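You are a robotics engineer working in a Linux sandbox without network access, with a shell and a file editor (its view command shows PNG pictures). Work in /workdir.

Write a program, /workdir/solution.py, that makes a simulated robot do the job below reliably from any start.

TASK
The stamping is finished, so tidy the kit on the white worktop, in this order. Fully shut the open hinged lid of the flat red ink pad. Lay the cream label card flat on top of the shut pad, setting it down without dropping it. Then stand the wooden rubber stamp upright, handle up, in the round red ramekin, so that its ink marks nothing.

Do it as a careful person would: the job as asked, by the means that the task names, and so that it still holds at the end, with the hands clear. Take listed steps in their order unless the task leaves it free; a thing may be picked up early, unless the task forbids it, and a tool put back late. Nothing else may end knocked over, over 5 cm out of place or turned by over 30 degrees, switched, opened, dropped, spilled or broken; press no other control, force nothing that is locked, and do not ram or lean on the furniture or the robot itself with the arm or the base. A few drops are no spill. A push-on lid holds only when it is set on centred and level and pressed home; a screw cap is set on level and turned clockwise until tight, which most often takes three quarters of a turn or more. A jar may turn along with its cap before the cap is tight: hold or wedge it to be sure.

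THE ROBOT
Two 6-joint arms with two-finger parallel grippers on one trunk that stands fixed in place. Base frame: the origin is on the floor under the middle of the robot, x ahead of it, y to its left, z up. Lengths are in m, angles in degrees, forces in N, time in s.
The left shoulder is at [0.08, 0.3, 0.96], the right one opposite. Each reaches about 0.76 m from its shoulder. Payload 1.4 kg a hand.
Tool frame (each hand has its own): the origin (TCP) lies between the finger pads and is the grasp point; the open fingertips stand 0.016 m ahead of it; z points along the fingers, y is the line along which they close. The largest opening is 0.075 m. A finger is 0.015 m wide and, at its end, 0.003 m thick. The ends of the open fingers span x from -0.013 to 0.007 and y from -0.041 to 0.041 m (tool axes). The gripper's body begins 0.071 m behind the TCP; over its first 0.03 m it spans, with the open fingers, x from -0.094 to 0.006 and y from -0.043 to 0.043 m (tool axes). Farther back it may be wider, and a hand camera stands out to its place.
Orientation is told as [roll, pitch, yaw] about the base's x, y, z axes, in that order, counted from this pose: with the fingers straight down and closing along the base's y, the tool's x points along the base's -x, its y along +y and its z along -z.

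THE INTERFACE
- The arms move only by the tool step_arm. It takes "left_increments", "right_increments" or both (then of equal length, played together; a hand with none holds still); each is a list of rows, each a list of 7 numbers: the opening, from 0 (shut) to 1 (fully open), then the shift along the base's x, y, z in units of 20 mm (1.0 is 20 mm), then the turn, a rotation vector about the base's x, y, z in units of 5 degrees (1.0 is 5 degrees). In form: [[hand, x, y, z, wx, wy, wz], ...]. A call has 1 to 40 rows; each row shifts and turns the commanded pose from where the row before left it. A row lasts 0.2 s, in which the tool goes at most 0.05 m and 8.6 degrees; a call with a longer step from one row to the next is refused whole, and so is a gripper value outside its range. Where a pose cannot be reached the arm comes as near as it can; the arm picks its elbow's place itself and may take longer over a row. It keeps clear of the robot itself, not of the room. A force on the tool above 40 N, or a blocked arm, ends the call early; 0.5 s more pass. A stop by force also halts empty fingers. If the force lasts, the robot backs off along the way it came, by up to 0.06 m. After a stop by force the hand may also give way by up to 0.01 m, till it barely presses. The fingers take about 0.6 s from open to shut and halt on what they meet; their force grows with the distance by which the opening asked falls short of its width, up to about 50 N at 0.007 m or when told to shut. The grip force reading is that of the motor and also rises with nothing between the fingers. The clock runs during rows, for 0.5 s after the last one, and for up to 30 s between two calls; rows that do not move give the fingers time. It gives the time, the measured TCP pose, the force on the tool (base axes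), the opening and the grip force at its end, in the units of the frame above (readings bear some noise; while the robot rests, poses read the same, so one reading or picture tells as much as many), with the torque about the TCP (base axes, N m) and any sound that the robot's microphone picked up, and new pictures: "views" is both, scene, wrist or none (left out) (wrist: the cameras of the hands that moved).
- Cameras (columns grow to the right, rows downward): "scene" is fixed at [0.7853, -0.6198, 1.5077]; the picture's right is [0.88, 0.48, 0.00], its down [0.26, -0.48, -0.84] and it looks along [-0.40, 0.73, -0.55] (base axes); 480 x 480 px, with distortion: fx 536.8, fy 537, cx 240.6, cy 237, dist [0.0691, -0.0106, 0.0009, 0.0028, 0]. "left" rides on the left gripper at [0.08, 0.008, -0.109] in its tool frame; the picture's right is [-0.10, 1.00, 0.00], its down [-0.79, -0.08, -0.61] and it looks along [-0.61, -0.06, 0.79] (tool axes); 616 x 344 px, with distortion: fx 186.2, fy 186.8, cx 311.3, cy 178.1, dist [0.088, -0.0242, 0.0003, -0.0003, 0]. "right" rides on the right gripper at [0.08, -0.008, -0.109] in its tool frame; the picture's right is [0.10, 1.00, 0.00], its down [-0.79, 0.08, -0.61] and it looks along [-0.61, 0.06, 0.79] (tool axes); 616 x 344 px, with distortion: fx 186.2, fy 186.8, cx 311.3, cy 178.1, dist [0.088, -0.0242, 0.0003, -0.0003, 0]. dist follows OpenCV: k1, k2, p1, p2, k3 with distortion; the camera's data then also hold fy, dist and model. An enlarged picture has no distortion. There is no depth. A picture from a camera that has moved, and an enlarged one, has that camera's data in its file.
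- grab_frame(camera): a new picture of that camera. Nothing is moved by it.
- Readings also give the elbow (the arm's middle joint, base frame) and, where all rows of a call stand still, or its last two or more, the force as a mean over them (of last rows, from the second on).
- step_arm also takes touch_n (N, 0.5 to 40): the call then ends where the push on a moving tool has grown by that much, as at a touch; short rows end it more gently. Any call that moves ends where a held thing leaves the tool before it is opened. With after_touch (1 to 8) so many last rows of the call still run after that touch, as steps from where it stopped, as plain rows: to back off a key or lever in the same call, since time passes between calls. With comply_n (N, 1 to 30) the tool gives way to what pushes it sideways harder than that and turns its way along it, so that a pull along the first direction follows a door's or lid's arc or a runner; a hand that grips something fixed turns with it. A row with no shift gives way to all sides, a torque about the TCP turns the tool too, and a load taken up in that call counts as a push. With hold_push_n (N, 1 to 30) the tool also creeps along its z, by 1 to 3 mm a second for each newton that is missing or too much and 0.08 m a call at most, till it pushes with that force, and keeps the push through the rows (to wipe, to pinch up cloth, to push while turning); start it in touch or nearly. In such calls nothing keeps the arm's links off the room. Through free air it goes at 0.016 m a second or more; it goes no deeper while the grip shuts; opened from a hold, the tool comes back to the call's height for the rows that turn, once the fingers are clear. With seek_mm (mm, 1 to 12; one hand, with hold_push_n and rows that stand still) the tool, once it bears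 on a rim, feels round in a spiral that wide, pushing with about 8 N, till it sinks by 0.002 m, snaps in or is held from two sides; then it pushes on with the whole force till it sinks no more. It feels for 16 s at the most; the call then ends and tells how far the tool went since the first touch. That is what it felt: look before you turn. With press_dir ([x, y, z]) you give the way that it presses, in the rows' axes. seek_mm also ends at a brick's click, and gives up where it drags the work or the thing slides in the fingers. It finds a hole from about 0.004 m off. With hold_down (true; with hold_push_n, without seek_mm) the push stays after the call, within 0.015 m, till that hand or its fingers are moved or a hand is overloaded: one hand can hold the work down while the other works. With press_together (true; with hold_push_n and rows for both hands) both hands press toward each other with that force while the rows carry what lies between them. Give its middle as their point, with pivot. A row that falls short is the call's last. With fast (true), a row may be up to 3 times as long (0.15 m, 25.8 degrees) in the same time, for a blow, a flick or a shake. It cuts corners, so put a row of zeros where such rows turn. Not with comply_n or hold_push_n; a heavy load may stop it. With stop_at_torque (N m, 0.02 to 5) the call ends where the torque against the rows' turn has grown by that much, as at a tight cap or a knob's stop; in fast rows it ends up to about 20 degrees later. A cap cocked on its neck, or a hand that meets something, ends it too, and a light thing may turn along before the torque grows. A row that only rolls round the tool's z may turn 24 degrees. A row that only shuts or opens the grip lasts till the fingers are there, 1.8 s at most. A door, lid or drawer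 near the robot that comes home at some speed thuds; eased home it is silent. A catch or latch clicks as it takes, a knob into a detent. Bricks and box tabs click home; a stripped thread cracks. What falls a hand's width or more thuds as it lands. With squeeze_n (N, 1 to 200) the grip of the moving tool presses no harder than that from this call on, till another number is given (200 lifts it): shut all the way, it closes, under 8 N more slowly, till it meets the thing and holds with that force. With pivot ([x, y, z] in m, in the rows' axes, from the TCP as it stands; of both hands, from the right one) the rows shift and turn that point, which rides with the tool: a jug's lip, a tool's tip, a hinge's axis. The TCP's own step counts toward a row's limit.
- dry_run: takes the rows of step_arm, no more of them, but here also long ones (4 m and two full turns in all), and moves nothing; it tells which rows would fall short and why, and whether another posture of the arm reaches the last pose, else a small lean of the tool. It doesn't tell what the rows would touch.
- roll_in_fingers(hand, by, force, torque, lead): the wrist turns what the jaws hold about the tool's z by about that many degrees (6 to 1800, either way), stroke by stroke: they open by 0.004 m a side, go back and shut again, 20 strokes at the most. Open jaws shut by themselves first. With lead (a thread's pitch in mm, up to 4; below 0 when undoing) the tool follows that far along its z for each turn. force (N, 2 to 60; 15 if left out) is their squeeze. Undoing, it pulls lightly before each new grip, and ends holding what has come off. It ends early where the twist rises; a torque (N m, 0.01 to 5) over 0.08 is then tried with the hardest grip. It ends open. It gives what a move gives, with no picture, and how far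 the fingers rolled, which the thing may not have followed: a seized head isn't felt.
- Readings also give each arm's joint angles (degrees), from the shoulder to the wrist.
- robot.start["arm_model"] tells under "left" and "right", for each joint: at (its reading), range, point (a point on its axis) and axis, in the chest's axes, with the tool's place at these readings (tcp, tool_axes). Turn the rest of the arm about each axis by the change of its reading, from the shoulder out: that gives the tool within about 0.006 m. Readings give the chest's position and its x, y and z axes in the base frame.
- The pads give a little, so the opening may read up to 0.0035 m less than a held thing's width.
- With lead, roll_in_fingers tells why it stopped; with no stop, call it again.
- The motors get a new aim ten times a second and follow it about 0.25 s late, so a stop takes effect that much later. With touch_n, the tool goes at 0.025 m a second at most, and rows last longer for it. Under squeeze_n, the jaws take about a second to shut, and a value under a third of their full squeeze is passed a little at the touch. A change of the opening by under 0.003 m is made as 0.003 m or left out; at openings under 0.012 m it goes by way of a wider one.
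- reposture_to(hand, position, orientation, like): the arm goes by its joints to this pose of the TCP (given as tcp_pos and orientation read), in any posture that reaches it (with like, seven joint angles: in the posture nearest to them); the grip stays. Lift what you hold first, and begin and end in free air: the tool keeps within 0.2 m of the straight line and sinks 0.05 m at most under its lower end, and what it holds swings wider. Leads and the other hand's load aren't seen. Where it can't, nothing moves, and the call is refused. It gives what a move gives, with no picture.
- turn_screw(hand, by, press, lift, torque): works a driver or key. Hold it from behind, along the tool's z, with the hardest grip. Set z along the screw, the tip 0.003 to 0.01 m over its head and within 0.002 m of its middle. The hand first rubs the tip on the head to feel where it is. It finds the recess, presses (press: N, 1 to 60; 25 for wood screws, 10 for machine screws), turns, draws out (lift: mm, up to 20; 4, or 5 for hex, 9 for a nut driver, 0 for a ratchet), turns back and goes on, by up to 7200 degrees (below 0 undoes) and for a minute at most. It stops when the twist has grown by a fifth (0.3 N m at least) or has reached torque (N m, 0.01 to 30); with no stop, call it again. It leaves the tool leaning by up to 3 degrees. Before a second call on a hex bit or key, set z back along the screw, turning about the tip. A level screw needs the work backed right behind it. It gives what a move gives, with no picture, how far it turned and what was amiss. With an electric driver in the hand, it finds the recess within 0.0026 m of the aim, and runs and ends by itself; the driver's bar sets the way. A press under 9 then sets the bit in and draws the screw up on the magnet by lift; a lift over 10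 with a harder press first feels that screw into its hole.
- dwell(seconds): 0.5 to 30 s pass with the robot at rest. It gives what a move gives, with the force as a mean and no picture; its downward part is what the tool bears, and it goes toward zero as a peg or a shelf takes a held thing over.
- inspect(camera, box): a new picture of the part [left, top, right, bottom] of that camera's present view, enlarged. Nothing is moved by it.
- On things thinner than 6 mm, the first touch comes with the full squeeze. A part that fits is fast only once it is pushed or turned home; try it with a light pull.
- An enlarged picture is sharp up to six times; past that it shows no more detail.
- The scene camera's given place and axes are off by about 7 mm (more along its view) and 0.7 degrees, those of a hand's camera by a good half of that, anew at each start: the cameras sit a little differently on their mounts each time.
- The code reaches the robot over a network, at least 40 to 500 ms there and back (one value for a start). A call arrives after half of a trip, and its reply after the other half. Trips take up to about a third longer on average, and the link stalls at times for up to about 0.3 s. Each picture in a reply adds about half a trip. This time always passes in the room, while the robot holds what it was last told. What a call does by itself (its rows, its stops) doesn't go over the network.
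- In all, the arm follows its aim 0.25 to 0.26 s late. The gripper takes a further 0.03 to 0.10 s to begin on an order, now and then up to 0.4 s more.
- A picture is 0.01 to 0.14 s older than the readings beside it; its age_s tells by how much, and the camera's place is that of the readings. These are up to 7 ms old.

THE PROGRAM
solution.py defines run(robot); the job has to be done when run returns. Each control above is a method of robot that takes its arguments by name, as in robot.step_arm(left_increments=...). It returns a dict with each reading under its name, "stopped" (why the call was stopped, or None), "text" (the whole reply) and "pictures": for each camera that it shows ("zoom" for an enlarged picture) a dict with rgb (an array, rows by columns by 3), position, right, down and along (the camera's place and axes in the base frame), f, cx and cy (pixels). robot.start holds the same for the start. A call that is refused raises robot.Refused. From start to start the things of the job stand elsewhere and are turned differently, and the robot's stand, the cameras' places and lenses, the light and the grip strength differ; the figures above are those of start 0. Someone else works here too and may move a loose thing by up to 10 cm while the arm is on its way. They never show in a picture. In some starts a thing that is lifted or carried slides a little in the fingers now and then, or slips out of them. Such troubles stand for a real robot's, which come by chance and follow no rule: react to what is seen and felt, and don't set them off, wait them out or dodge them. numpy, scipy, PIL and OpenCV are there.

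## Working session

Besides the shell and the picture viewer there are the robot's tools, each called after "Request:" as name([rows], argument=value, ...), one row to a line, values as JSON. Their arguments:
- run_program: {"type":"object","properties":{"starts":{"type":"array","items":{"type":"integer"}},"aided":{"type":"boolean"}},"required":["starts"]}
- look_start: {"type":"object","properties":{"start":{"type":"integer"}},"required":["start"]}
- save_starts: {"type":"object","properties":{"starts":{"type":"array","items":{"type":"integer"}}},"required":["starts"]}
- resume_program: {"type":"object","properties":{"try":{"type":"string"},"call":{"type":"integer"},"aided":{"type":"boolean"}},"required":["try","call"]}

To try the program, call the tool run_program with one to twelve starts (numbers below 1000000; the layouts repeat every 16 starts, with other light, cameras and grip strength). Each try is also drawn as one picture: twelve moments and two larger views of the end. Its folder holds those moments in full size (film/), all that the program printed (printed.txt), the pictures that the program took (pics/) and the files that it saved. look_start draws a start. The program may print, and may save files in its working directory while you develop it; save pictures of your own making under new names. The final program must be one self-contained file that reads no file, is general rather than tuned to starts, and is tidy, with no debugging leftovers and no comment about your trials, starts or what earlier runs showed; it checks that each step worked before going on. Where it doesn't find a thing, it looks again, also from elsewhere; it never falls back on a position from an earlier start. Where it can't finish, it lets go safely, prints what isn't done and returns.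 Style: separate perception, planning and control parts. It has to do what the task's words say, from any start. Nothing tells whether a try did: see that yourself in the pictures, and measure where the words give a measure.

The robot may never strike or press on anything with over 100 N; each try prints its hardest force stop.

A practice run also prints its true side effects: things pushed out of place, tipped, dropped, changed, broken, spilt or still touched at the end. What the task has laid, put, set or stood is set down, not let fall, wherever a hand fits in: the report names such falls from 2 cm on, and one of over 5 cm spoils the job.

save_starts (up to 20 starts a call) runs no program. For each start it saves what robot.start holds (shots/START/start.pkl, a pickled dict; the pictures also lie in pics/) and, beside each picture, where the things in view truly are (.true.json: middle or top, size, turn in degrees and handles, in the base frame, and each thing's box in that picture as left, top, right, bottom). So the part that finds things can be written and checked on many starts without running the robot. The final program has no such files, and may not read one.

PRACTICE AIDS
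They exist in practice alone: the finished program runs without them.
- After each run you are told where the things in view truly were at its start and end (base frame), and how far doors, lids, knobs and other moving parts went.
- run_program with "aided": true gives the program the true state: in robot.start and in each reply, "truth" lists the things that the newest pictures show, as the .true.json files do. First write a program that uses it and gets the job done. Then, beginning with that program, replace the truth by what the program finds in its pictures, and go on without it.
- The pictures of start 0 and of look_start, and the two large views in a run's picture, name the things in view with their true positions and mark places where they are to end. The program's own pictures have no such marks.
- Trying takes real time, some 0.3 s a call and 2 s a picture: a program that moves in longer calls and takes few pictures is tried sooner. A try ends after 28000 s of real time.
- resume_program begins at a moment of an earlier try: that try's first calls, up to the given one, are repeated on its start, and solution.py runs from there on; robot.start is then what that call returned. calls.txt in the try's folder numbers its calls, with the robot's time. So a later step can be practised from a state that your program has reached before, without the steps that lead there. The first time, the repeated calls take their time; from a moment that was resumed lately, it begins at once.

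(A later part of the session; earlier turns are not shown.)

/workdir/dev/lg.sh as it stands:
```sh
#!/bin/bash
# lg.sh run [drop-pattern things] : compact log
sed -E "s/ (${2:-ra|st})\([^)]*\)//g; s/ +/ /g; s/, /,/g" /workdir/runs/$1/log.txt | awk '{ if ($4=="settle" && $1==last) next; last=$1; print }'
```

```bash
cd /workdir; cat src/40_control.py; cat dev/hook.py
```

```text
# ======================================================================================
# Control
# ======================================================================================

JOINT_STIFFNESS = np.array([80, 80, 80, 10, 10, 10])  # N m per radian
USUAL_LAG = np.array([0.2, 0.55, 0.5, 0.4, 0.3, 0.3])  # degrees that a moving joint trails its command
LARGEST_LAG = 2.2


class Arm:
    """Moves one soft arm: it leads each joint by the lag that it has shown and by the load that it is to bear."""

    def __init__(self, robot, belief, side):
        self.robot, self.belief, self.side, self.model = robot, belief, side, belief.arms[side]
        self.opening, self.width, self.clicked = FULL_OPENING, FULL_OPENING, False
        self.lag = np.array([-USUAL_LAG, USUAL_LAG])
        self.reply = robot.start
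        self._start_afresh()

    @property
    def pose(self):
        return self.belief.hand(self.side)

    @property
    def tip(self):
        return apply(self.pose, TIP)

    @property
    def aimed(self):
        return self.belief.hand(self.side, self.model.pose(self.target))

    def _start_afresh(self):
        """Take the present reading for the robot's command, which is not known at first or after a stop."""
        self.command, self.target, self.lead = self.belief.readings[self.side], self._read_joints(), np.zeros(6)
        self.command_known = False

    def _restate_command(self):
        """Give the robot the command outright, so that later rows start from a known pose."""
        orientation = Rotation.from_matrix(self.command[:3, :3] @ FINGERS_DOWN).as_euler("xyz", degrees=True)
        with suppress(self.robot.Refused):
            self._take_reply(self.robot.reposture_to(
                hand=self.side, position=self.command[:3, 3].tolist(), orientation=orientation.tolist(),
                like=self.reply[self.side + "_joint angles"]))
            self.command_known = True

    def _take_reply(self, reply):
        for side in SIDES:
            self.belief.moved_to(side, read_pose(reply, side))
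        self.reply, self.width = reply, reply[self.side + "_grip_width"]
        self.clicked |= "click" in str(reply.get("heard"))
        if reply["stopped"] or any("out of reach" in key for key in reply):
            self._start_afresh()
            raise Interrupted(reply["stopped"] or "the arm fell short")

    def _read_joints(self):
        return self.model.joints(self.belief.readings[self.side])

    def _joints_for(self, pose):
        return self.model.joints(self.belief.reading_for(self.side, pose))

    def _aim(self, joints, push=0.0):
        """The joint command that brings the arm to these angles with the tips pushing down so hard."""
        self.lead = np.clip(self.lead + 2 * (joints - self.target), *self.lag)
        self.target = joints
        tool, points, ways = self.model.chain(joints)
        torques = (np.cross(apply(tool, TIP) - points, -UP * push) * ways).sum(1)
        aim = joints + self.lead + np.degrees(torques / JOINT_STIFFNESS)
        return np.clip(aim, self.model.low - (0, 0, 6, 0, 0, 0) + 1, self.model.high - 1)

    def _play(self, aims, openings=None, **options):
        """Send joint commands as rows, split where a step would be too long."""
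        rows = []
        for aim, opening in zip(aims, [self.opening] * len(aims) if openings is None else openings):
            goal = self.model.pose(aim)
            shift = goal[:3, 3] - self.command[:3, 3]
            turn = rotation_vector(goal[:3, :3] @ self.command[:3, :3].T)
            count = int(max(np.linalg.norm(shift) / 0.04, np.linalg.norm(turn) / 8)) + 1
            rows += [np.r_[opening / FULL_OPENING, shift / count / 0.02, turn / count / 5].tolist()] * count
            self.command, self.opening = goal, opening
        for first in range(0, len(rows), 40):
            self._take_reply(self.robot.step_arm(**{self.side + "_increments": rows[first:first + 40]}, **options))

    def _play_free(self, targets):
        """Move through free air and learn how far each joint trails in the direction that it last went."""
        before, aims = self._read_joints(), [self._aim(joints) for joints in targets]
        self._play(aims + aims[-1:])
        if not self.command_known:
            return self._restate_command()
        now = self._read_joints()
        trail = np.clip(aims[-1] - now, -LARGEST_LAG, LARGEST_LAG)
        went = np.array([before - now, now - before]) > 0.15
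        self.lag += 0.6 * (trail - self.lag) * (went & np.isclose(self.lead, self.lag))
        self.lag = np.array([np.min([*self.lag, trail], axis=0), np.max([*self.lag, trail], axis=0)])

    def _line(self, start, goal, step):
        distance, turn = gap_between(start, goal)
        count = int(max(distance / step, turn / min(7, 400 * step))) + 1
        return [self._joints_for(between(start, goal, k / count)) for k in range(1, count + 1)]

    def _lines(self, poses, step):
        return [joints for ends in zip([self.aimed, *poses], poses) for joints in self._line(*ends, step)]

    def travel(self, goal, opening):
        """Take the empty hand to a pose through free air; the fingers shut before the way or open after it."""
        if opening < self.opening:
            self.grip(opening)
        targets = [self.target]
        for waypoint in Space(self.belief, self.side).way(goal, self.opening):
            distance, turn = gap_between(self.model.pose(targets[-1]), self.model.pose(waypoint))
            count = int(max(distance / 0.03, turn / 7, abs(waypoint - targets[-1]).max() / 6)) + 1
            targets += list(np.linspace(targets[-1], waypoint, count + 1)[1:])
        self._play_free(targets[1:])
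        if opening > self.opening:
            self.grip(opening)

    def glide(self, *poses, step=0.015):
        """Move through poses on straight lines in free air, so far a row."""
        self._play_free(self._lines(poses, step))

    def brush(self, *poses, step=0.006, opening=None):
        """Move through poses on straight lines where the hand may touch something."""
        self.opening = self.opening if opening is None else opening
        aims = [self._aim(joints) for joints in self._lines(poses, step)]
        self._play(aims + aims[-1:])

    def settle(self, pose, step=0.015, tolerance=0.0015):
        """Move to a pose and lead the joints on till the readings agree with it."""
        self.glide(pose, step=step)
        for _ in range(5):
            distance, turn = gap_between(self.pose, pose)
            if distance < tolerance and turn < 0.8:
                break
            error = self.target - self._read_joints()
            self.lead = np.select([error < -0.06, error > 0.06], list(self.lag), self.lead)
            self._play_free([self.target])

    def grip(self, opening, rows=1, **options):
        """Open or shut the fingers over so many rows."""
        openings = [*np.linspace(min(self.opening, self.width), opening, rows + 1)[1:], opening, opening]
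        self._play([self._aim(self.target)] * len(openings), openings, **options)

    def wait(self, seconds):
        self._play([self._aim(self.target)] * int(seconds * 5))

    def press(self, pose, force):
        """Bring the fingertips to a pose close by and push down there."""
        joints = self._joints_for(pose)
        self._play([self._aim(joints, force * share) for share in (0.4, 0.8, 1, 1)])

    def slide(self, shift, force, tolerance=0.0015):
        """Draw the pressing fingertips along a level shift; returns how far they went."""
        start, wanted = self.tip, shift
        for _ in range(6):
            aims = [self._aim(joints, force) for joints in self._lines([shifted(self.aimed, wanted)], 0.008)]
            self._play(aims + aims[-1:])
            wanted = (start + shift - self.tip) * (1, 1, 0)
            if np.linalg.norm(wanted) < tolerance:
                break
            wanted *= min(0.8, 0.02 / np.linalg.norm(wanted))
        return (self.tip - start) * (1, 1, 0)

    def lift_off(self, height):
        """Take the load off without moving the fingertips, then raise them."""
        self.target, self.lead = self._read_joints(), np.zeros(6)
        self.glide(shifted(self.pose, UP * height), step=0.01)




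# ---- dev hook (never part of the final program)
import pickle, sys, time, traceback
_LOG=[]; _T={}; _N={'pad':'ink pad','ramekin':'ramekin','stamp':'rubber stamp','card':'label card'}
def _log(*a):
    with open('log.txt','a') as f: print(*a,file=f)
def _keep(*e):
    with open('log.pkl','ab') as f: pickle.dump(e,f)
class _Proxy:
    def __init__(s,r): s._r=r; s.start=r.start; s.Refused=r.Refused; s.n=0; s.t=0; _keep('start',{},r.start)
    def __getattr__(s,k):
        def call(**kw):
            rep=getattr(s._r,k)(**kw); s.n+=1; s.t=rep.get('time_s',s.t); _keep(k,kw,rep)
            for t in rep.get('truth',[]): _T[t['name']]=t
            if rep.get('heard') or rep.get('stopped'): _log('      !!',s.n,rep.get('heard'),rep.get('stopped'))
            return rep
        return call
def _truth():
    o=''
    for n,m in _N.items():
        if m in _T: t=_T[m]; o+=f" {n[:2]}({t['centre'][0]*1000:.0f},{t['centre'][1]*1000:.0f},{(t['foot_top_z'][0] if n!='card' else t['centre'][2]-.0005)*1000-910:.0f},y{t['yaw']:.0f},t{t['tilt']:.0f})"
    if 'ink pad lid' in _T: o+=f" lid{_T['ink pad lid']['now']}"
    return o
def _est(b):
    o=''
    for n in THINGS:
        if n in b.things:
            p=b.pose(n); o+=f" {n[:2]}({p[0,3]*1000:.0f},{p[1,3]*1000:.0f},{p[2,3]*1000:.0f},y{yaw_of(p):.0f},t{tilt_of(p):.0f})"
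    if 'pad' in b.things: o+=f" lid{b.angle('pad'):.1f}"
    if 'edge' in b.things: o+=f" e{b.place('edge')[0]*1000:.0f}"
    return o
def _wrap(cls,name,post):
    f=getattr(cls,name)
    def g(self,*a,**k):
        r=f(self,*a,**k); post(self,r,a,k); return r
    setattr(cls,name,g)
_u=View._undistorted
def _und(self,p):
    r=_u(self,p); self.rgb=r[0].clip(0,255).astype(np.uint8); return r
View._undistorted=_und
_study=Eyes.study
def _studied(self,view,sought=(),doubted=()):
    b=self.belief; _keep('before',{'camera':view.camera,'sought':tuple(sought),'doubted':tuple(doubted),'fingers':set(self.fingers_seen)},dict(state=b.state,cov=b.covariance,slots=b.slots,things={n:vars(t) for n,t in b.things.items()},readings=b.readings))
    seen=_study(self,view,sought,doubted); im=view.rgb[...,::-1].copy(); cam=b.camera(view.camera,view.given)
    for n in (*THINGS,'edge'):
        if n in b.things:
            l=SHAPES[n].outline(view,inverse(cam)@b.pose(n),b.angle(n))
            for u in l.pixels[view.shows(l.pixels)]: cv2.circle(im,(int(u[0]*16),int(u[1]*16)),10,(0,200,0) if n in seen else (255,0,0),-1,cv2.LINE_AA,4)
    cv2.imwrite(f'v{_P.n:03d}.jpg',im)
    _log(f"  v{_P.n:03d} {view.camera[:2]} saw {''.join(n[0] if n in seen else '-' for n in (*THINGS,'edge'))} want {''.join(n[0] for n in sought)} moved {''.join(n[0] for n in self.moved)} E{_est(b)}")
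    return seen
Eyes.study=_studied
def _moved(name):
    def post(self,r,a,k):
        e=untwist(inverse(self.aimed)@self.pose); e=self.pose[:3,:3]@e[3:]
        _log(f"  {_P.n:4d} {_P.t:5.0f}s {self.side[0]} {name} tip{(self.tip*1000).round().astype(int).tolist()} err{e.round(1).tolist()} w{self.width*1000:.1f} T{_truth()}")
    return post
for _m in ('travel','glide','brush','settle','grip','press','slide'): _wrap(Arm,_m,_moved(_m))
def _announce(name):
    f=getattr(Job,name)
    def g(self,*a,**k):
        _log('==',name,_P.n); _P.marks.append(f'{name.split(chr(95))[0]}{_P.n}'); return f(self,*a,**k)
    setattr(Job,name,g)
for _m in [m for m in vars(Job) if m.split('_')[0] in('tip','press','drag','pinch','put','nudge','grasp','review','let','turn','get','return')]: _announce(_m)
_sb=Job.stand_back
def _sbk(self):
    if sys.exc_info()[0]: _log(traceback.format_exc()[-700:])
    _sb(self)
Job.stand_back=_sbk
_run=run
def run(robot):
    global _P
    _P=_Proxy(robot); _P.marks=[]; t=time.time()
    try: _run(_P)
    except Exception: _log(traceback.format_exc()); print(traceback.format_exc()[-600:])
    print(' '.join(_P.marks),f'calls {_P.n} sim {_P.t:.0f}s real {time.time()-t:.0f}s')
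```

```bash
cd /workdir; dev/lg.sh 030_start257 'ra|st' | cut -c1-200 | awk '/== put_card/{f=1} f' | head -90; cat runs/030_start256/calls.txt | sed -n 70,84p | cut -c1-250
```

```text
== put_card 66
 67 94s l glide tip[417,113,55] err[0.2,1.1,0.2] w0.3 T pa(601,60,0,y90,t0) ca(433,110,46,y-46,t20) lid0.0
 68 97s l glide tip[601,68,72] err[0.9,1.5,0.4] w0.3 T pa(601,60,0,y90,t0) ca(610,53,58,y-97,t35) lid0.0
 v069 le saw p--c- want p moved E pa(606,61,0,y90,t0) ca(612,54,59,y83,t34) lid-0.0 e383
 v070 sc saw ---c- want c moved E pa(606,61,0,y90,t0) ca(613,54,59,y84,t35) lid-0.0 e383
 v071 ri saw p-sc- want c moved E pa(606,61,-0,y90,t0) ca(614,53,58,y83,t35) lid-0.0 e382
 72 99s l glide tip[601,67,68] err[0.9,-0.5,1.5] w0.3 T pa(601,60,0,y90,t0) ca(609,52,56,y-97,t35) lid0.0
 v073 le saw p--c- want p moved E pa(606,61,-0,y90,t0) ca(613,53,56,y83,t35) lid-0.0 e382
 74 101s l brush tip[601,67,59] err[0.4,0.0,2.5] w0.3 T pa(601,59,0,y90,t0) ca(609,53,46,y-97,t35) lid0.0
 75 103s l brush tip[600,69,55] err[1.4,-0.2,4.6] w3.4 T pa(685,-33,0,y82,t0) ca(607,57,40,y-101,t39) lid0.0
 76 104s l brush tip[594,71,44] err[-1.7,-0.4,0.6] w7.0 T pa(685,-33,0,y82,t0) ca(604,57,28,y-98,t33) lid0.0
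 77 106s l brush tip[592,73,35] err[-2.2,-1.1,-1.3] w10.9 T pa(685,-33,0,y82,t0) ca(603,58,22,y-96,t26) lid0.0
 78 107s l brush tip[593,73,35] err[-1.5,-0.8,0.8] w27.9 T pa(685,-33,0,y82,t0) ca(603,58,18,y-96,t22) lid0.0
 79 113s l brush tip[550,123,67] err[0.1,0.1,-5.5] w27.9 T pa(685,-33,0,y82,t0) ca(602,63,1,y-96,t0) lid0.0
 v080 le saw p---- want cp moved p E pa(693,-33,0,y81,t0) ca(606,61,18,y89,t0) lid-0.0 e383
 v081 sc saw p--c- want cp moved p E pa(690,-31,0,y82,t0) ca(596,75,18,y84,t0) lid-0.0 e383
 v082 ri saw pr--- want p moved p E pa(690,-32,-0,y82,t0) ca(596,75,18,y84,t0) lid-0.0 e383
 v084 le saw p--c- want cp moved c E pa(690,-32,-0,y82,t0) ca(606,64,-0,y84,t0) lid-0.0 e383
 v086 le saw p--c- want cp moved E pa(691,-32,-0,y82,t0) ca(606,64,-0,y84,t0) lid-0.0 e383
== drag_card 86
 v087 sc saw prsc- want moved E pa(690,-32,-0,y82,t0) ca(607,64,-0,y84,t0) lid-0.0 e383
 v088 ri saw pr-c- want moved E pa(690,-32,-0,y82,t0) ca(607,64,-0,y84,t0) lid-0.0 e383
 89 120s l grip tip[551,124,69] err[0.7,0.5,-3.3] w0.0 T pa(685,-33,0,y82,t0) ca(602,63,1,y-96,t0) lid0.0
 90 124s l travel tip[623,63,56] err[0.8,0.8,0.1] w0.0 T pa(685,-33,0,y82,t0) ca(602,63,1,y-96,t0) lid0.0
 v091 le saw p--c- want c moved E pa(690,-32,-0,y82,t0) ca(607,64,-0,y84,t0) lid-0.0 e383
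 92 126s l glide tip[624,62,8] err[1.1,-0.2,-2.8] w0.0 T pa(685,-33,0,y82,t0) ca(603,62,1,y-96,t0) lid0.0
 93 126s l settle tip[623,61,8] err[0.3,-0.8,-2.3] w0.0 T pa(685,-33,0,y82,t0) ca(603,62,1,y-96,t0) lid0.0
 94 128s l press tip[622,61,6] err[-0.8,-0.7,0.2] w0.0 T pa(685,-33,0,y82,t0) ca(603,62,1,y-96,t0) lid0.0
 v095 le saw p--c- want c moved E pa(691,-32,0,y82,t0) ca(607,64,-0,y84,t0) lid-0.0 e383
 99 136s l slide tip[486,63,7] err[7.4,6.0,0.2] w0.0 T pa(685,-33,0,y82,t0) ca(476,65,1,y-94,t0) lid0.0
 100 138s l glide tip[484,63,55] err[-1.1,0.4,-1.6] w0.0 T pa(685,-33,0,y82,t0) ca(476,65,1,y-94,t0) lid0.0
 v101 le saw p-sc- want c moved E pa(691,-32,0,y82,t0) ca(481,66,-0,y86,t0) lid-0.1 e383
== drag_card 101
 v102 sc saw prsc- want moved E pa(690,-32,0,y82,t0) ca(481,66,-0,y86,t0) lid-0.1 e383
 v103 ri saw pr-c- want moved E pa(690,-32,0,y82,t0) ca(481,66,-0,y86,t0) lid-0.1 e383
 104 140s l travel tip[496,64,55] err[-0.6,0.5,-0.0] w0.0 T pa(685,-33,0,y82,t0) ca(476,65,1,y-94,t0) lid0.0
 v105 le saw p-sc- want c moved E pa(691,-32,0,y82,t0) ca(481,66,-0,y86,t0) lid-0.1 e383
 106 142s l glide tip[495,65,8] err[-1.6,0.6,-2.7] w0.0 T pa(685,-33,0,y82,t0) ca(476,65,1,y-94,t0) lid0.0
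 108 144s l settle tip[496,63,11] err[-0.8,-0.7,0.9] w0.0 T pa(685,-33,0,y82,t0) ca(476,65,1,y-94,t0) lid0.0
 109 146s l press tip[493,65,5] err[-3.3,1.1,-0.1] w0.0 T pa(685,-33,0,y82,t0) ca(476,64,1,y-94,t0) lid0.0
 v110 le saw p--c- want c moved E pa(691,-32,0,y82,t0) ca(481,66,-0,y86,t0) lid-0.1 e383
 113 151s l slide tip[405,67,7] err[5.7,3.5,0.3] w0.0 T pa(685,-33,0,y82,t0) ca(397,67,1,y-93,t0) lid0.0
 114 153s l glide tip[406,67,59] err[0.9,0.4,2.2] w0.0 T pa(685,-33,0,y82,t0) ca(396,67,1,y-92,t0) lid0.0
 v115 le saw p-sc- want c moved E pa(691,-32,0,y81,t0) ca(401,68,-0,y88,t0) lid-0.1 e383
== drag_card 115
 v116 sc saw prsc- want moved E pa(691,-32,0,y82,t0) ca(401,68,-0,y88,t0) lid-0.1 e383
 v117 ri saw p-sc- want moved E pa(691,-32,0,y82,t0) ca(401,68,-0,y88,t0) lid-0.1 e383
 118 155s l travel tip[417,66,54] err[0.8,0.1,-1.2] w0.0 T pa(685,-33,0,y82,t0) ca(396,67,1,y-92,t0) lid0.0
 v119 le saw p-sc- want c moved E pa(691,-32,0,y82,t0) ca(401,68,-0,y88,t0) lid-0.1 e383
 120 157s l glide tip[415,67,8] err[-1.8,1.2,-2.1] w0.0 T pa(685,-33,0,y82,t0) ca(396,67,1,y-92,t0) lid0.0
 123 160s l settle tip[418,66,12] err[1.2,-0.2,1.9] w0.0 T pa(685,-33,0,y82,t0) ca(396,67,1,y-92,t0) lid0.0
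 124 162s l press tip[415,67,5] err[-1.1,1.1,-0.3] w0.0 T pa(685,-33,0,y82,t0) ca(396,67,1,y-92,t0) lid0.0
 v125 le saw p--c- want c moved E pa(691,-32,0,y82,t0) ca(401,68,-0,y88,t0) lid-0.1 e383
 127 164s l slide tip[408,68,7] err[4.8,0.7,0.1] w0.0 T pa(685,-33,0,y82,t0) ca(389,69,1,y-92,t0) lid0.0
 128 166s l glide tip[408,69,57] err[0.2,0.4,0.6] w0.0 T pa(685,-33,0,y82,t0) ca(388,70,1,y-92,t0) lid0.0
 v129 le saw p-sc- want c moved E pa(690,-32,0,y81,t0) ca(393,70,-0,y88,t0) lid-0.1 e383
== pinch_card 129
 v130 sc saw prsc- want moved E pa(690,-31,0,y82,t0) ca(393,70,-0,y88,t0) lid-0.1 e383
 v131 ri saw p-sc- want moved E pa(691,-32,0,y82,t0) ca(392,71,0,y88,t0) lid-0.1 e383
 133 176s l grip tip[320,307,264] err[-0.8,-0.4,4.5] w75.0 T pa(685,-33,0,y82,t0) ca(388,70,1,y-92,t0) lid0.0
 133 176s l travel tip[320,307,264] err[-0.8,-0.4,4.5] w75.0 T pa(685,-33,0,y82,t0) ca(388,70,1,y-92,t0) lid0.0
 134 177s r grip tip[306,-192,267] err[-1.5,0.7,4.8] w71.1 T pa(685,-33,0,y82,t0) ca(388,70,1,y-92,t0) lid0.0
 135 182s r travel tip[348,57,86] err[1.0,-1.3,-2.0] w71.1 T pa(685,-33,0,y82,t0) ca(388,70,1,y-92,t0) lid0.0
 v136 ri saw p-sc- want c moved E pa(691,-31,0,y82,t0) ca(392,71,0,y88,t0) lid-0.1 e383
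 137 184s r glide tip[346,58,17] err[-0.6,-0.2,-2.1] w71.1 T pa(685,-33,0,y82,t0) ca(469,17,1,y-92,t0) lid0.0
 138 185s r glide tip[376,70,22] err[0.5,3.1,2.8] w71.1 T pa(685,-33,0,y82,t0) ca(469,17,1,y-92,t0) lid0.0
 139 186s r settle tip[375,67,16] err[-0.5,0.6,-2.2] w71.1 T pa(685,-33,0,y82,t0) ca(469,17,1,y-92,t0) lid0.0
 140 188s r glide tip[384,68,20] err[0.6,-0.2,1.4] w71.1 T pa(685,-33,0,y82,t0) ca(469,17,1,y-92,t0) lid0.0
 142 190s r settle tip[384,68,18] err[0.5,-0.8,-0.8] w71.1 T pa(685,-33,0,y82,t0) ca(469,17,1,y-92,t0) lid0.0
 143 194s r grip tip[385,69,21] err[1.4,0.8,1.8] w0.0 T pa(685,-33,0,y82,t0) ca(469,17,1,y-92,t0) lid0.0
 144 196s r grip tip[385,69,21] err[1.7,0.7,1.9] w45.4 T pa(685,-33,0,y82,t0) ca(469,17,1,y-92,t0) lid0.0
 145 198s r glide tip[331,55,80] err[-0.1,0.1,-1.2] w45.4 T pa(685,-33,0,y82,t0) ca(469,17,1,y-92,t0) lid0.0
 v146 ri saw p-sc- want c moved E pa(691,-31,0,y82,t0) ca(473,19,0,y88,t0) lid-0.1 e383
== drag_card 146
 v147 sc saw prs-- want moved E pa(691,-31,0,y82,t0) ca(473,19,0,y88,t0) lid-0.1 e383
 v148 le saw prsc- want moved E pa(691,-31,0,y82,t0) ca(473,19,-0,y88,t0) lid-0.1 e383
 150 205s r grip tip[307,-193,262] err[-3.4,0.4,2.5] w75.0 T pa(685,-33,0,y82,t0) ca(469,17,1,y-92,t0) lid0.0
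 150 205s r travel tip[307,-193,262] err[-3.4,0.4,2.5] w75.0 T pa(685,-33,0,y82,t0) ca(469,17,1,y-92,t0) lid0.0
 151 207s l grip tip[319,308,266] err[-1.1,-0.6,5.3] w0.0 T pa(685,-33,0,y82,t0) ca(469,17,1,y-92,t0) lid0.0
 152 211s l travel tip[486,18,49] err[-2.0,2.5,-5.5] w0.0 T pa(685,-33,0,y82,t0) ca(469,17,1,y-92,t0) lid0.0
 v153 le saw p--c- want c moved E pa(691,-31,0,y82,t0) ca(473,19,-0,y88,t0) lid-0.1 e383
 154 212s l glide tip[491,14,14] err[2.6,-2.0,3.3] w0.0 T pa(685,-33,0,y82,t0) ca(469,17,1,y-92,t0) lid0.0
 155 213s l settle tip[488,16,11] err[-0.3,-0.1,0.8] w0.0 T pa(685,-33,0,y82,t0) ca(469,17,1,y-92,t0) lid0.0
 156 215s l press tip[486,17,5] err[-1.8,0.5,-0.4] w0.0 T pa(685,-33,0,y82,t0) ca(469,16,1,y-92,t0) lid0.0
 v157 le saw p--c- want c moved E pa(691,-31,0,y82,t0) ca(473,19,-0,y88,t0) lid-0.1 e383
 159 219s l slide tip[405,17,7] err[6.4,1.4,0.6] w0.0 T pa(685,-33,0,y82,t0) ca(397,19,1,y-92,t0) lid0.0
 160 221s l glide tip[406,17,54] err[0.1,0.7,-2.9] w0.0 T pa(685,-33,0,y82,t0) ca(395,20,1,y-92,t0) lid0.0
 v161 le saw p--c- want c moved E pa(691,-31,0,y82,t0) ca(400,20,-0,y88,t0) lid-0.1 e383
== drag_card 161
 v162 sc saw prsc- want moved E pa(691,-31,0,y82,t0) ca(401,21,-0,y87,t0) lid-0.1 e383
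70 122.5 s inspect
71 123.2 s inspect
72 125.7 s step_arm
73 126.9 s step_arm
74 127.2 s inspect
75 128.9 s step_arm
76 131.1 s step_arm
77 132.7 s step_arm
78 134.3 s step_arm
79 135.5 s step_arm
80 141.6 s step_arm
81 141.8 s inspect
82 142.6 s inspect
83 143.3 s inspect
84 147.5 s step_arm
```

```bash
cd /workdir; for s in 252 258 262 263 264 266; do echo "#### $s"; dev/lg.sh 030_start$s 'ra|st' | cut -c1-200 | awk '/== put_card/{f=1} /== grasp/{f=0} f' | grep -E "brush|settle" ; done; ls runs/030_start256
```

```text
#### 252
 108 150s r settle tip[595,-41,63] err[-1.3,1.0,0.2] w0.5 T pa(601,-41,0,y-160,t0) ca(608,-36,52,y163,t35) lid0.0
 110 152s r brush tip[598,-43,60] err[-0.5,0.3,5.0] w0.5 T pa(601,-41,0,y-160,t0) ca(609,-36,50,y163,t34) lid0.0
 111 153s r brush tip[600,-42,54] err[1.4,1.1,4.5] w0.5 T pa(602,-41,0,y-160,t0) ca(610,-35,44,y163,t33) lid-0.0
 112 154s r brush tip[597,-42,49] err[2.5,1.2,2.5] w3.2 T pa(605,-38,0,y-159,t0) ca(610,-36,40,y163,t29) lid0.0
 113 156s r brush tip[596,-44,48] err[3.2,1.4,7.1] w7.4 T pa(610,-35,0,y-161,t0) ca(612,-36,38,y160,t27) lid-0.0
 114 157s r brush tip[590,-48,35] err[-0.0,-0.1,0.5] w11.4 T pa(610,-35,0,y-161,t0) ca(610,-37,30,y162,t24) lid0.0
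 115 158s r brush tip[590,-47,35] err[-0.8,-0.3,0.8] w28.4 T pa(610,-35,0,y-161,t0) ca(610,-37,25,y160,t9) lid0.0
 116 165s r brush tip[542,-94,84] err[1.6,0.5,9.7] w28.4 T pa(610,-35,0,y-161,t0) ca(610,-38,18,y158,t0) lid0.0
#### 258
 136 178s l settle tip[399,143,51] err[-0.6,0.1,-1.8] w0.3 T pa(400,141,0,y107,t0) ca(408,146,42,y109,t35) lid0.0
 138 179s l brush tip[400,142,44] err[0.3,-1.7,-0.3] w0.3 T pa(401,143,0,y106,t0) ca(409,144,36,y109,t35) lid-0.0
 139 180s l brush tip[398,141,43] err[0.4,-1.6,-0.2] w4.8 T pa(401,143,0,y106,t0) ca(408,142,32,y112,t32) lid0.0
 140 181s l brush tip[396,140,39] err[0.2,-1.0,-0.6] w7.6 T pa(401,143,0,y106,t0) ca(405,140,30,y113,t28) lid0.0
 141 182s l brush tip[394,139,37] err[0.5,-1.5,-0.2] w10.6 T pa(401,143,0,y106,t0) ca(405,140,28,y113,t22) lid0.0
 142 184s l brush tip[395,141,39] err[0.6,-0.2,-0.4] w27.7 T pa(401,143,0,y106,t0) ca(409,142,24,y112,t12) lid-0.0
 143 189s l brush tip[347,122,75] err[-1.7,0.3,-0.3] w27.7 T pa(401,143,0,y106,t0) ca(403,139,18,y112,t0) lid-0.0
#### 262
 125 172s l settle tip[615,104,54] err[0.8,0.3,0.8] w0.5 T pa(613,107,0,y-109,t0) ca(619,104,44,y76,t34) lid-0.0
 127 174s l brush tip[614,105,45] err[0.2,0.6,1.3] w0.5 T pa(613,107,0,y-109,t0) ca(619,105,36,y76,t34) lid-0.0
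 128 175s l brush tip[613,104,45] err[1.3,0.1,3.2] w4.7 T pa(613,107,0,y-109,t0) ca(619,105,34,y77,t35) lid-0.0
 129 176s l brush tip[610,105,38] err[0.2,0.2,0.1] w7.5 T pa(613,107,0,y-109,t0) ca(618,105,30,y77,t25) lid-0.0
 130 177s l brush tip[608,106,33] err[-0.3,0.4,-1.4] w10.5 T pa(613,107,0,y-109,t0) ca(617,105,26,y77,t16) lid-0.0
 131 178s l brush tip[610,107,37] err[0.2,1.3,1.0] w27.5 T pa(613,107,0,y-109,t0) ca(619,104,24,y72,t11) lid-0.0
 132 184s l brush tip[565,122,78] err[-0.2,0.6,4.8] w27.5 T pa(613,107,0,y-109,t0) ca(619,104,18,y71,t0) lid0.0
#### 263
 75 105s l settle tip[536,44,71] err[-0.2,1.0,-1.1] w0.5 T pa(541,28,0,y-89,t0) ca(548,21,52,y-81,t35) lid-0.0
 77 107s l brush tip[535,44,66] err[-0.4,0.9,0.5] w0.5 T pa(541,28,0,y-89,t0) ca(548,22,46,y-81,t35) lid-0.0
 78 108s l brush tip[533,46,55] err[-0.5,0.3,-1.5] w4.9 T pa(541,28,0,y-89,t0) ca(550,22,40,y-76,t28) lid-0.0
 79 110s l brush tip[530,47,46] err[-0.8,-1.0,-1.5] w7.8 T pa(541,28,0,y-89,t0) ca(550,22,34,y-73,t22) lid-0.0
 80 111s l brush tip[528,50,38] err[-0.3,-0.9,-1.6] w10.8 T pa(541,28,0,y-89,t0) ca(551,23,28,y-71,t20) lid-0.0
 81 112s l brush tip[528,50,34] err[-1.1,-0.0,-3.0] w27.8 T pa(541,28,0,y-89,t0) ca(551,23,21,y-71,t6) lid-0.0
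 82 118s l brush tip[488,92,76] err[-0.1,-0.3,3.2] w27.8 T pa(541,28,0,y-89,t0) ca(552,22,18,y-71,t0) lid-0.0
#### 264
 81 119s l brush tip[587,337,52] err[0.2,0.6,2.0] w0.4 T pa(594,338,0,y-12,t0) ca(603,349,38,y162,t35) lid-0.0
 82 120s l brush tip[587,334,44] err[0.9,-0.3,-1.8] w4.8 T pa(594,338,0,y-12,t0) ca(602,348,32,y163,t30) lid-0.0
 83 121s l brush tip[585,332,38] err[1.0,0.9,-2.2] w7.6 T pa(594,338,0,y-12,t0) ca(602,350,27,y161,t21) lid0.0
 84 123s l brush tip[584,330,33] err[0.5,0.2,-1.5] w10.6 T pa(594,338,0,y-12,t0) ca(602,351,22,y160,t11) lid0.0
 85 124s l brush tip[584,331,35] err[0.7,0.8,-0.1] w27.6 T pa(594,338,0,y-12,t0) ca(602,353,19,y158,t0) lid0.0
 86 130s l brush tip[559,290,79] err[-0.5,1.1,5.8] w27.6 T pa(594,339,0,y-13,t0) ca(602,355,18,y159,t0) lid0.0
#### 266
 80 124s l settle tip[601,152,66] err[-1.3,-1.3,0.4] w0.4 T pa(611,146,0,y-9,t0) ca(614,138,52,y-179,t35) lid-0.0
 82 126s l brush tip[603,154,55] err[-0.6,-1.4,0.9] w0.4 T pa(612,145,0,y-9,t0) ca(614,138,44,y-179,t35) lid0.0
 83 127s l brush tip[601,155,51] err[-0.3,-0.3,-1.0] w4.7 T pa(612,145,0,y-9,t0) ca(608,121,19,y-158,t0) lid0.0
 84 129s l brush tip[599,157,45] err[-0.7,-0.8,-0.4] w7.6 T pa(612,145,0,y-9,t0) ca(608,125,19,y-159,t0) lid-0.0
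 85 130s l brush tip[597,160,39] err[-0.5,-0.6,0.3] w10.6 T pa(612,145,0,y-9,t0) ca(608,128,18,y-159,t0) lid0.0
 86 131s l brush tip[598,159,39] err[-0.7,-0.7,0.6] w27.6 T pa(612,145,0,y-9,t0) ca(608,130,19,y-160,t0) lid0.0
 87 137s l brush tip[568,211,73] err[0.7,0.2,-1.5] w27.6 T pa(612,145,0,y-9,t0) ca(609,142,19,y-164,t0) lid0.0
calls.txt
film
film.png
log.pkl
log.txt
pics
printed.txt
solution.py
v009.jpg
v010.jpg
v011.jpg
v013.jpg
v015.jpg
v017.jpg
v020.jpg
v021.jpg
v022.jpg
v026.jpg
v028.jpg
v030.jpg
v031.jpg
v034.jpg
v035.jpg
v036.jpg
v038.jpg
v041.jpg
v045.jpg
v046.jpg
v047.jpg
v049.jpg
v053.jpg
v057.jpg
v058.jpg
v059.jpg
v062.jpg
v069.jpg
v070.jpg
v071.jpg
v074.jpg
v081.jpg
v082.jpg
v083.jpg
v086.jpg
v087.jpg
v088.jpg
v089.jpg
v091.jpg
v092.jpg
v093.jpg
v094.jpg
v096.jpg
v097.jpg
v099.jpg
v100.jpg
v101.jpg
v102.jpg
v106.jpg
v107.jpg
v108.jpg
v110.jpg
v112.jpg
v114.jpg
v117.jpg
v119.jpg
v122.jpg
v123.jpg
v124.jpg
v128.jpg
v129.jpg
v130.jpg
v132.jpg
v134.jpg
v136.jpg
v139.jpg
v141.jpg
v144.jpg
v145.jpg
v146.jpg
```

```bash
cd /workdir/dev; cat laystat.py; cat moves.py; cat rp.py | head -60; diff <(sed -n '/^def card_lay/,/^def card_puts/p' ../runs/026_start239/solution.py) <(sed -n '/^def card_lay/,/^def card_puts/p' ../src/30_planning.py); sed -n '/def put_card/,/def nudge_card/p;/def let_go/,/step 1/p' ../runs/026_start239/solution.py
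```

```text
from rp import *
import glob,os,re
def P(l,n): 
    m=re.search(r' T.* '+n+r'\((-?\d+),(-?\d+),(-?\d+),y(-?\d+),t(\d+)',l.replace(' T ',' T  ')); return np.array(m.groups(),float)
for d in sorted(sum((glob.glob(f'/workdir/runs/{p}*') for p in sys.argv[1:]),[])):
    if not os.path.exists(d+'/log.txt'): continue
    t=[l for l in open(d+'/log.txt') if not l.startswith('  v')]
    for i,l in enumerate(t):
        if i>1 and ' grip ' in l and ' brush ' in t[i-1] and ' brush ' in t[i+1]:
            tip=[np.array(re.search(r'tip\[(.*?)\]',x).group(1).split(','),float) for x in (l,t[i+1])]
            f=tip[0]-tip[1]; f[2]=0; f/=np.linalg.norm(f); pad=P(l,'pa'); a,b,c=P(t[i-1],'ca'),P(l,'ca'),P(t[i+1],'ca'); R=rotation(UP*pad[3])[:2,:2]
            e=P([x for x in t if ' T ' in x][-1],'ca'); pe=P([x for x in t if ' T ' in x][-1],'pa')
            print(os.path.basename(d)[1:].replace('start',''),'tilt %2.0f z %2.0f'%(a[4],a[2]),'fwd %3.0f %3.0f %3.0f'%tuple((x[:2]-pad[:2])@f[:2] for x in(a,b,c)),'t%2.0f'%b[4],'dir',(f[:2]@R).round(1),'off',((c-pad)[:2]@R).round(),'end',((e-pe)[:2]@R).round())
# all big moves of loose things not held: distance of nearest TCP to the thing when the move was first noticed
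from rp import *
import glob,os
for p in sys.argv[1:]:
  for d in sorted(glob.glob(f'/workdir/runs/{p}*')):
    run=os.path.basename(d); L=read(run); n=0; last={}; out=''
    for k,kw,rep in L:
        if k=='before': continue
        n+=k!='start'
        if 'left_tcp_pos' in rep: T=[np.array(rep[s+'_tcp_pos']) for s in SIDES]; tm=rep.get('time_s')
        for t in rep.get('truth',[]):
            if t['name'] not in NAMES.values(): continue
            c=np.array(t['centre']); dist=min(np.linalg.norm(p-c) for p in T)
            if t['name'] in last:
                c0,d0,n0,stop=last[t['name']]; d1=min(np.linalg.norm(p-c0) for p in T)
                if not stop and np.linalg.norm((c-c0)[:2])>.012 and d0>.05 :
                    out+=f" {t['name'][:6]}@{n0}-{n} d{d0*1000:.0f}->{d1*1000:.0f} by{((c-c0)[:2]*1000).round().astype(int).tolist()}"; last[t['name']]=(c,dist,n,True); continue
                if stop: continue
            last[t['name']]=(c,dist,n,dist<.03)
    if out: print(run[1:],out)
# replay helper: views(run) yields (call number, View, sought, eyes restored to the logged belief before that view)
from vis import *
from rd import read
def views(run):
    L=read(run); n=0; pic=None
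    for k,kw,rep in L:
        if k=='start': start=rep; continue
        if k!='before':
            n+=1
            if k=='grab_frame': pic=rep['pictures'][kw['camera']]
            if k=='inspect': pic=rep['pictures']['zoom']
            continue
        def make(kw=kw,rep=rep,pic=pic):
            eyes=Eyes(Fake(start)); b=eyes.belief
            b.state,b.covariance,b.slots,b.readings=rep['state'].copy(),rep['cov'].copy(),dict(rep['slots']),dict(rep['readings'])
            b.things={m:Thing(t['pose'],t['angle'],t['holder']) for m,t in rep['things'].items()}
            return eyes,View(kw['camera'],pic),kw['sought']
        yield n,make
def at(run,n):
    return next(m for k,m in views(run) if k==n)()
def est(b):
    o=''
    for n in THINGS:
        if n in b.things:
            p=b.pose(n); o+=f" {n[:2]}({p[0,3]*1000:.0f},{p[1,3]*1000:.0f},{p[2,3]*1000:.0f},y{yaw_of(p):.0f},t{tilt_of(p):.0f})"
    if 'pad' in b.things: o+=f" lid{b.angle('pad'):.1f}"
    if 'edge' in b.things: o+=f" e{b.place('edge')[0]*1000:.0f}"
    return o
def tries(eyes,view,name):
    for g in eyes._guesses(view,name):
        eyes.belief.expect('guess',*g); f=eyes._fit(view,name,'guess')
        cam=eyes.belief.camera(view.camera,view.given)
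        s=f"  guess {(g[0][:3,3]*1000).round()} y{yaw_of(g[0]):.0f} a{g[1]}"
        if f: p=cam@f.pose; s+=f" -> {(p[:3,3]*1000).round()} y{yaw_of(p):.0f} t{tilt_of(p):.0f} a{f.angle:.0f} agr {f.agreement:.2f} cov {f.coverage:.2f} merit {f.merit:.0f} misfit {eyes.belief.misfits(view,{'guess':f})}"
        print(s)
def picture(eyes,view,name,slot='guess',zoom=5,f=None):
    "fit + per point status crop; green agree, yellow hidden, blue not found, magenta found elsewhere"
    f=f or eyes._fit(view,name,slot); sh=SHAPES[name]
    l=sh.outline(view,f.pose,f.angle); sc=view.pixels_per_mm(apply(f.pose,l.points))
    shift,found=view.edges(sh,l,int(max(3,2*sc))); hid=view.hides(sh,l); ok=found&(abs(shift)<2.5*np.hypot(.4,.35*sc)+.3)
    lo=np.clip(l.pixels.min(0)-15,0,None).astype(int); hi=np.minimum(l.pixels.max(0)+15,view.size).astype(int)
    zoom=min(zoom,500/(hi-lo).max())
    ims=[]
    for im in (view.rgb[...,::-1],cv2.cvtColor((view.colours[sh.colour]*255).clip(0,255).astype(np.uint8),cv2.COLOR_GRAY2BGR)):
        im=cv2.resize(im[lo[1]:hi[1],lo[0]:hi[0]],None,fx=zoom,fy=zoom,interpolation=cv2.INTER_CUBIC)
        for u,o,h,fo in zip((l.pixels-lo+.5)*zoom-.5,ok,hid,found):
            cv2.circle(im,(int(u[0]),int(u[1])),2,(0,200,0) if o else (0,255,255) if h else (255,0,255) if fo else (255,0,0),-1)
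        ims.append(im)
    return ims
2c2
<     """Poses that lay the held card with its middle on a place, and the opening at the second.
---
>     """Poses that lay the held card with its middle on a place, one for each of LAY_OPENINGS.
4c4
<     At the first the card's far end touches down. At the second the lower fingertip, and the card's
---
>     At the first the card's far end touches down. At the last the lower fingertip, and the card's
10,14c10,14
<     origin = place - foot - flatten @ (held[:3, 3] - foot)
<     sunk = origin + foot + flatten @ (axes @ TIP - foot) + UP * 0.007 - level(axes) * 0.003
<     downward = -axes[:, 1] * np.sign(axes[2, 1])
<     opening = min(0.06, 2 * (sunk - origin - axes @ TIP) @ downward)
<     return frame(axes, origin), tip_at(sunk - downward * opening / 2, axes), opening
---
>     ground = place - flatten @ (held[:3, 3] - foot)
>     tip = axes @ TIP - foot
>     tips = ground + np.linspace(tip, flatten @ tip + UP * 0.007 - level(axes) * 0.003, len(LAY_OPENINGS))
>     upward = axes[:, 1] * np.sign(axes[2, 1])
>     return [tip_at(tip + upward * opening / 2, axes) for tip, opening in zip(tips, LAY_OPENINGS)]
17c17
< def card_release(belief, sunk, opening):
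---
> def card_release(belief, sunk):
20c20
<     tips = apply(sunk, hand_balls(opening, True)[:, :3])
---
>     tips = apply(sunk, hand_balls(LAY_OPENINGS[-1], True)[:, :3])
    def let_go(self):
        """Put the load back down where it was taken from."""
        belief, arm, name = self.belief, self.arm, self.load
        axes, grip = arm.pose[:3, :3], belief.grip(name)
        if name == "card":
            down, sunk, opening = card_lay(axes, grip, self.taken_from + AHEAD * 0.03)
        else:
            down = sunk = stamp_set(axes, grip, self.taken_from)
            opening = 0.055
        arm.glide(*Space(belief, arm.side).way_with(name, grip, arm.pose, down) or [arm.pose])
        arm.settle(down, step=0.006)
        belief.expect(name, belief.pose(name))
        arm.grip(opening, rows=8, toward=sunk, squeeze_n=200)
        away = shifted(sunk, -level(axes) * 0.04)
        arm.glide(away, shifted(away, UP * HOVER), step=0.008)

    # ---- step 1: the lid
    def put_card(self, start):
        """Set the card's far end on the lid, lower its near end on the opening finger and draw that away."""
        belief, arm = self.belief, self.arm
        goal = self.bring("pad", start)
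        if goal is None:
            return
        belief.unsettle("card")
        for camera in ("scene", self.idle_side):
            self.eyes.zoom(camera, belief.place("card"), ["card"], half_width=0.1)
        lay, sunk, opening = card_lay(goal[:3, :3], belief.grip("card"), lid_top(belief))
        arm.settle(shifted(lay, UP * 0.007), step=0.008, tolerance=0.002)
        if not (self.still_holds() and self.still_there("pad")):
            return
        arm.brush(shifted(lay, UP * 0.001), step=0.003)
        card = frame(righting(belief.pose("card"))) @ belief.pose("card")
        belief.expect("card", standing(lid_top(belief), yaw_of(card)))
        arm.grip(opening, rows=10, toward=sunk)
        arm.brush(*card_release(belief, sunk, opening), step=0.005)
        self.find("card", "pad", witnesses=2)

    def nudge_card(self):
```

```bash
cd /workdir/dev; export OMP_NUM_THREADS=1 OPENBLAS_NUM_THREADS=1; python laystat.py 009 01 02 2>&1 | cut -c1-150; sed -n '/def grip(self, opening/,/def wait/p' ../runs/026_start239/solution.py; cat laygap.py laygeo.py
```

```text
20_221 tilt 35 z 48 fwd   6   6   9 t 6 dir [0.8 0.6] off [8. 6.] end [ 8. 15.]
20_222 tilt 35 z 48 fwd   9   7   9 t 0 dir [-0.9  0.5] off [-6.  8.] end [-3. 19.]
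20_231 tilt 35 z 46 fwd   9  11  12 t 8 dir [0.7 0.7] off [ 5. 12.] end [ 5. 13.]
22_2 tilt 35 z 38 fwd   8   8   1 t 0 dir [ 0. -1.] off [-1. -1.] end [-1. 14.]
22_220 tilt 35 z 44 fwd   8  11   7 t 0 dir [-0.9 -0.4] off [-8. -0.] end [-6.  6.]
22_223 tilt 36 z 40 fwd  11  13   2 t 0 dir [ 0.1 -1. ] off [ 1. -2.] end [ 1. 18.]
22_224 tilt 28 z 50 fwd   3   1  -6 t 0 dir [-0.6 -0.8] off [5. 3.] end [ 6. 18.]
22_225 tilt 35 z 52 fwd   6   6   1 t 0 dir [-0.6 -0.8] off [ 2. -3.] end [3. 3.]
22_9 tilt 35 z 56 fwd  12  11   9 t 5 dir [-0.9 -0.4] off [-10.  -1.] end [-13.  15.]
24_226 tilt 35 z 34 fwd   3   3 -15 t 0 dir [ 0.1 -1. ] off [-3. 15.] end [-5. 23.]
24_228 tilt 36 z 44 fwd   8  12   9 t 9 dir [ 0.7 -0.7] off [ 9. -3.] end [12.  8.]
24_232 tilt 34 z 38 fwd   6  11  17 t 0 dir [0.3 1. ] off [ 0. 17.] end [ 3. 21.]
24_233 tilt 35 z 46 fwd   7   5   6 t 8 dir [-1.   0.2] off [-5.  3.] end [-6. 14.]
24_234 tilt 35 z 48 fwd  13  10   1 t 0 dir [ 0.7 -0.7] off [ 0. -1.] end [-1. 18.]
24_235 tilt 35 z 46 fwd   7   6   8 t 7 dir [-1.   0.1] off [-7.  6.] end [-6. 15.]
24_236 tilt 35 z 46 fwd   7   9   6 t 0 dir [-0.9 -0.4] off [-5. -3.] end [-4.  2.]
24_237 tilt 35 z 46 fwd   7   6   9 t13 dir [0.5 0.8] off [3. 8.] end [ 4. 16.]
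24_238 tilt 35 z 48 fwd   7   7   6 t13 dir [-0.8  0.6] off [-5.  4.] end [-5.  4.]
26_239 tilt 36 z 36 fwd   4   6   0 t 7 dir [ 0.2 -1. ] off [4. 0.] end [ 2. 15.]
26_240 tilt 34 z 52 fwd  11   8   3 t 0 dir [-0.8 -0.6] off [-2. -2.] end [-1.  5.]
26_241 tilt 36 z 46 fwd   9   8  -1 t 8 dir [-0.5 -0.9] off [-1.  2.] end [-1. 17.]
26_242 tilt 34 z 36 fwd  10  10   1 t 8 dir [ 0.1 -1. ] off [ 2. -1.] end [ 2. 15.]
26_243 tilt 34 z 38 fwd   5   4  -3 t 0 dir [-0.1 -1. ] off [-0.  3.] end [-0. 18.]
26_244 tilt 34 z 50 fwd   8  14   9 t 7 dir [ 0.7 -0.7] off [10. -3.] end [13. 16.]
26_245 tilt 34 z 52 fwd  11  10   7 t 5 dir [-0.9 -0.5] off [-10.   4.] end [-11.  17.]
26_246 tilt 34 z 36 fwd   3   4   8 t 9 dir [0.1 1. ] off [-1.  8.] end [-1. 18.]
26_247 tilt 35 z 46 fwd   9  25  23 t 0 dir [0.7 0.7] off [ 8. 24.] end [ 8. 19.]
26_248 tilt 36 z 40 fwd   9   9  11 t10 dir [0.3 1. ] off [ 2. 11.] end [ 2. 14.]
26_249 tilt 35 z 46 fwd  10   9  10 t 8 dir [-1.   0.1] off [-9.  4.] end [-10.  18.]
26_250 tilt 35 z 46 fwd   8  16   6 t 0 dir [ 0.6 -0.8] off [ 6. -3.] end [ 5. 16.]
    def grip(self, opening, rows=1, toward=None, **options):
        """Open or shut the fingers over so many rows, moving toward a pose meanwhile if one is given."""
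        start, shares = self.aimed, np.r_[np.linspace(0, 1, rows + 1)[1:], 1, 1]
        aims = [self._aim(self.target if toward is None else self._joints_for(between(start, toward, share)))
                for share in shares]
        self._play(aims, np.interp(shares, (0, 1), (min(self.opening, self.width), opening)), **options)

    def wait(self, seconds):
from rp import *
import glob,os
for d in sorted(sum((glob.glob(f'/workdir/runs/{p}*') for p in sys.argv[1:]),[])):
    run=os.path.basename(d)
    if not os.path.exists(d+'/log.pkl'): continue
    L=[x for x in read(run)]; calls=[(i,x) for i,x in enumerate(L) if x[0]=='step_arm']
    for j,(i,(k,kw,rep)) in enumerate(calls):
        side='left' if 'left_increments' in kw else 'right'; rows=np.array(kw[side+'_increments'])
        if len(rows)>=12 and rows[0,0]<.15 and rows[-1,0]>.2 and len(set(rows[:,0]))>8:
            o=[]
            for jj in (j-2,j-1,j):
                t=next((t for t in calls[jj][1][2].get('truth',[]) if t['name']=='label card'),None)
                o.append('%3.0f..%3.0f'%tuple(np.array(t['foot_top_z'])*1000-928) if t else '   ?    ')
            st=[x for x in L[:i] if x[0]=='before'][-1][2]; b=Belief(L[0][2]); b.state,b.covariance,b.slots,b.readings=st['state'],st['cov'],st['slots'],dict(st['readings']); b.things={m:Thing(t['pose'],t['angle'],t['holder']) for m,t in st['things'].items()}
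            b.readings[side]=read_pose(calls[j-1][1][2],side)
            print(run[1:].replace('start',''),side[0],*o,'believed foot %.0f'%(apply(b.pose('card'),BULK['card'])[:,2].min()*1000-18),'open %.0f'%(rows[-1,0]*75))
from rp import *
import glob,os
ims=[]
for d in sorted(sum((glob.glob(f'/workdir/runs/{p}*') for p in sys.argv[1:]),[])):
    run=os.path.basename(d)
    if not os.path.exists(d+'/log.pkl'): continue
    L=[x for x in read(run)]; calls=[(i,x) for i,x in enumerate(L) if x[0]=='step_arm']
    for j,(i,(k,kw,rep)) in enumerate(calls):
        side='left' if 'left_increments' in kw else 'right'; rows=np.array(kw[side+'_increments'])
        if len(rows)>=12 and rows[0,0]<.15 and rows[-1,0]>.2 and len(set(rows[:,0]))>8:
            t=next((t for t in rep.get('truth',[]) if t['name']=='label card'),None)
            st=[x for x in L[:i] if x[0]=='before'][-1][2]; b=Belief(L[0][2]); b.state,b.covariance,b.slots,b.readings=st['state'],st['cov'],st['slots'],dict(st['readings']); b.things={m:Thing(t['pose'],t['angle'],t['holder']) for m,t in st['things'].items()}
            b.readings[side]=read_pose(calls[j-1][1][2],side); H=b.hand(side)
            im=np.full((230,200,3),255,np.uint8); f=level(H[:3,:3]); s=np.cross(UP,f); o=apply(H,TIP)
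            def px(p): p=np.atleast_2d(p)-o; return np.c_[100-p@s*1600,170-p@f*1600].astype(np.int32)
            sq=np.array([[-1,-1,0],[1,-1,0],[1,1,0],[-1,1,0]])
            cv2.polylines(im,[px(apply(b.pose('pad'),sq*[*PAD_HALF,0]))],True,(0,0,220),1,cv2.LINE_AA)
            cv2.fillPoly(im,[px(apply(H,[(-0.0058,0,0.0169),(-0.0179,0,0.0036),(-0.0281,0,-0.012),(0.006,0,-0.012),(0.0055,0,0.0169)]))],(150,150,150))
            C=apply(b.pose('card'),sq*[*CARD_HALF,0]); cv2.polylines(im,[px(C)],True,(0,130,0),1,cv2.LINE_AA)
            cv2.circle(im,tuple(px(b.place('card'))[0].tolist()),3,(0,130,0),-1); cv2.circle(im,tuple(px(C[C[:,2].argmin()])[0].tolist()),4,(200,0,0),-1)
            cv2.putText(im,f"{run[-3:]} {'OFF' if t['tilt']<2 else 'ok'}",(3,14),0,.5,(0,0,0),1,cv2.LINE_AA); ims.append((t['tilt']<2,im))
ims=[im for _,im in sorted(ims,key=lambda x:x[0])]
while len(ims)%7: ims.append(ims[0]*0)
cv2.imwrite('/workdir/pics/laygeo.png',np.vstack([np.hstack(ims[i:i+7]) for i in range(0,len(ims),7)]))
```

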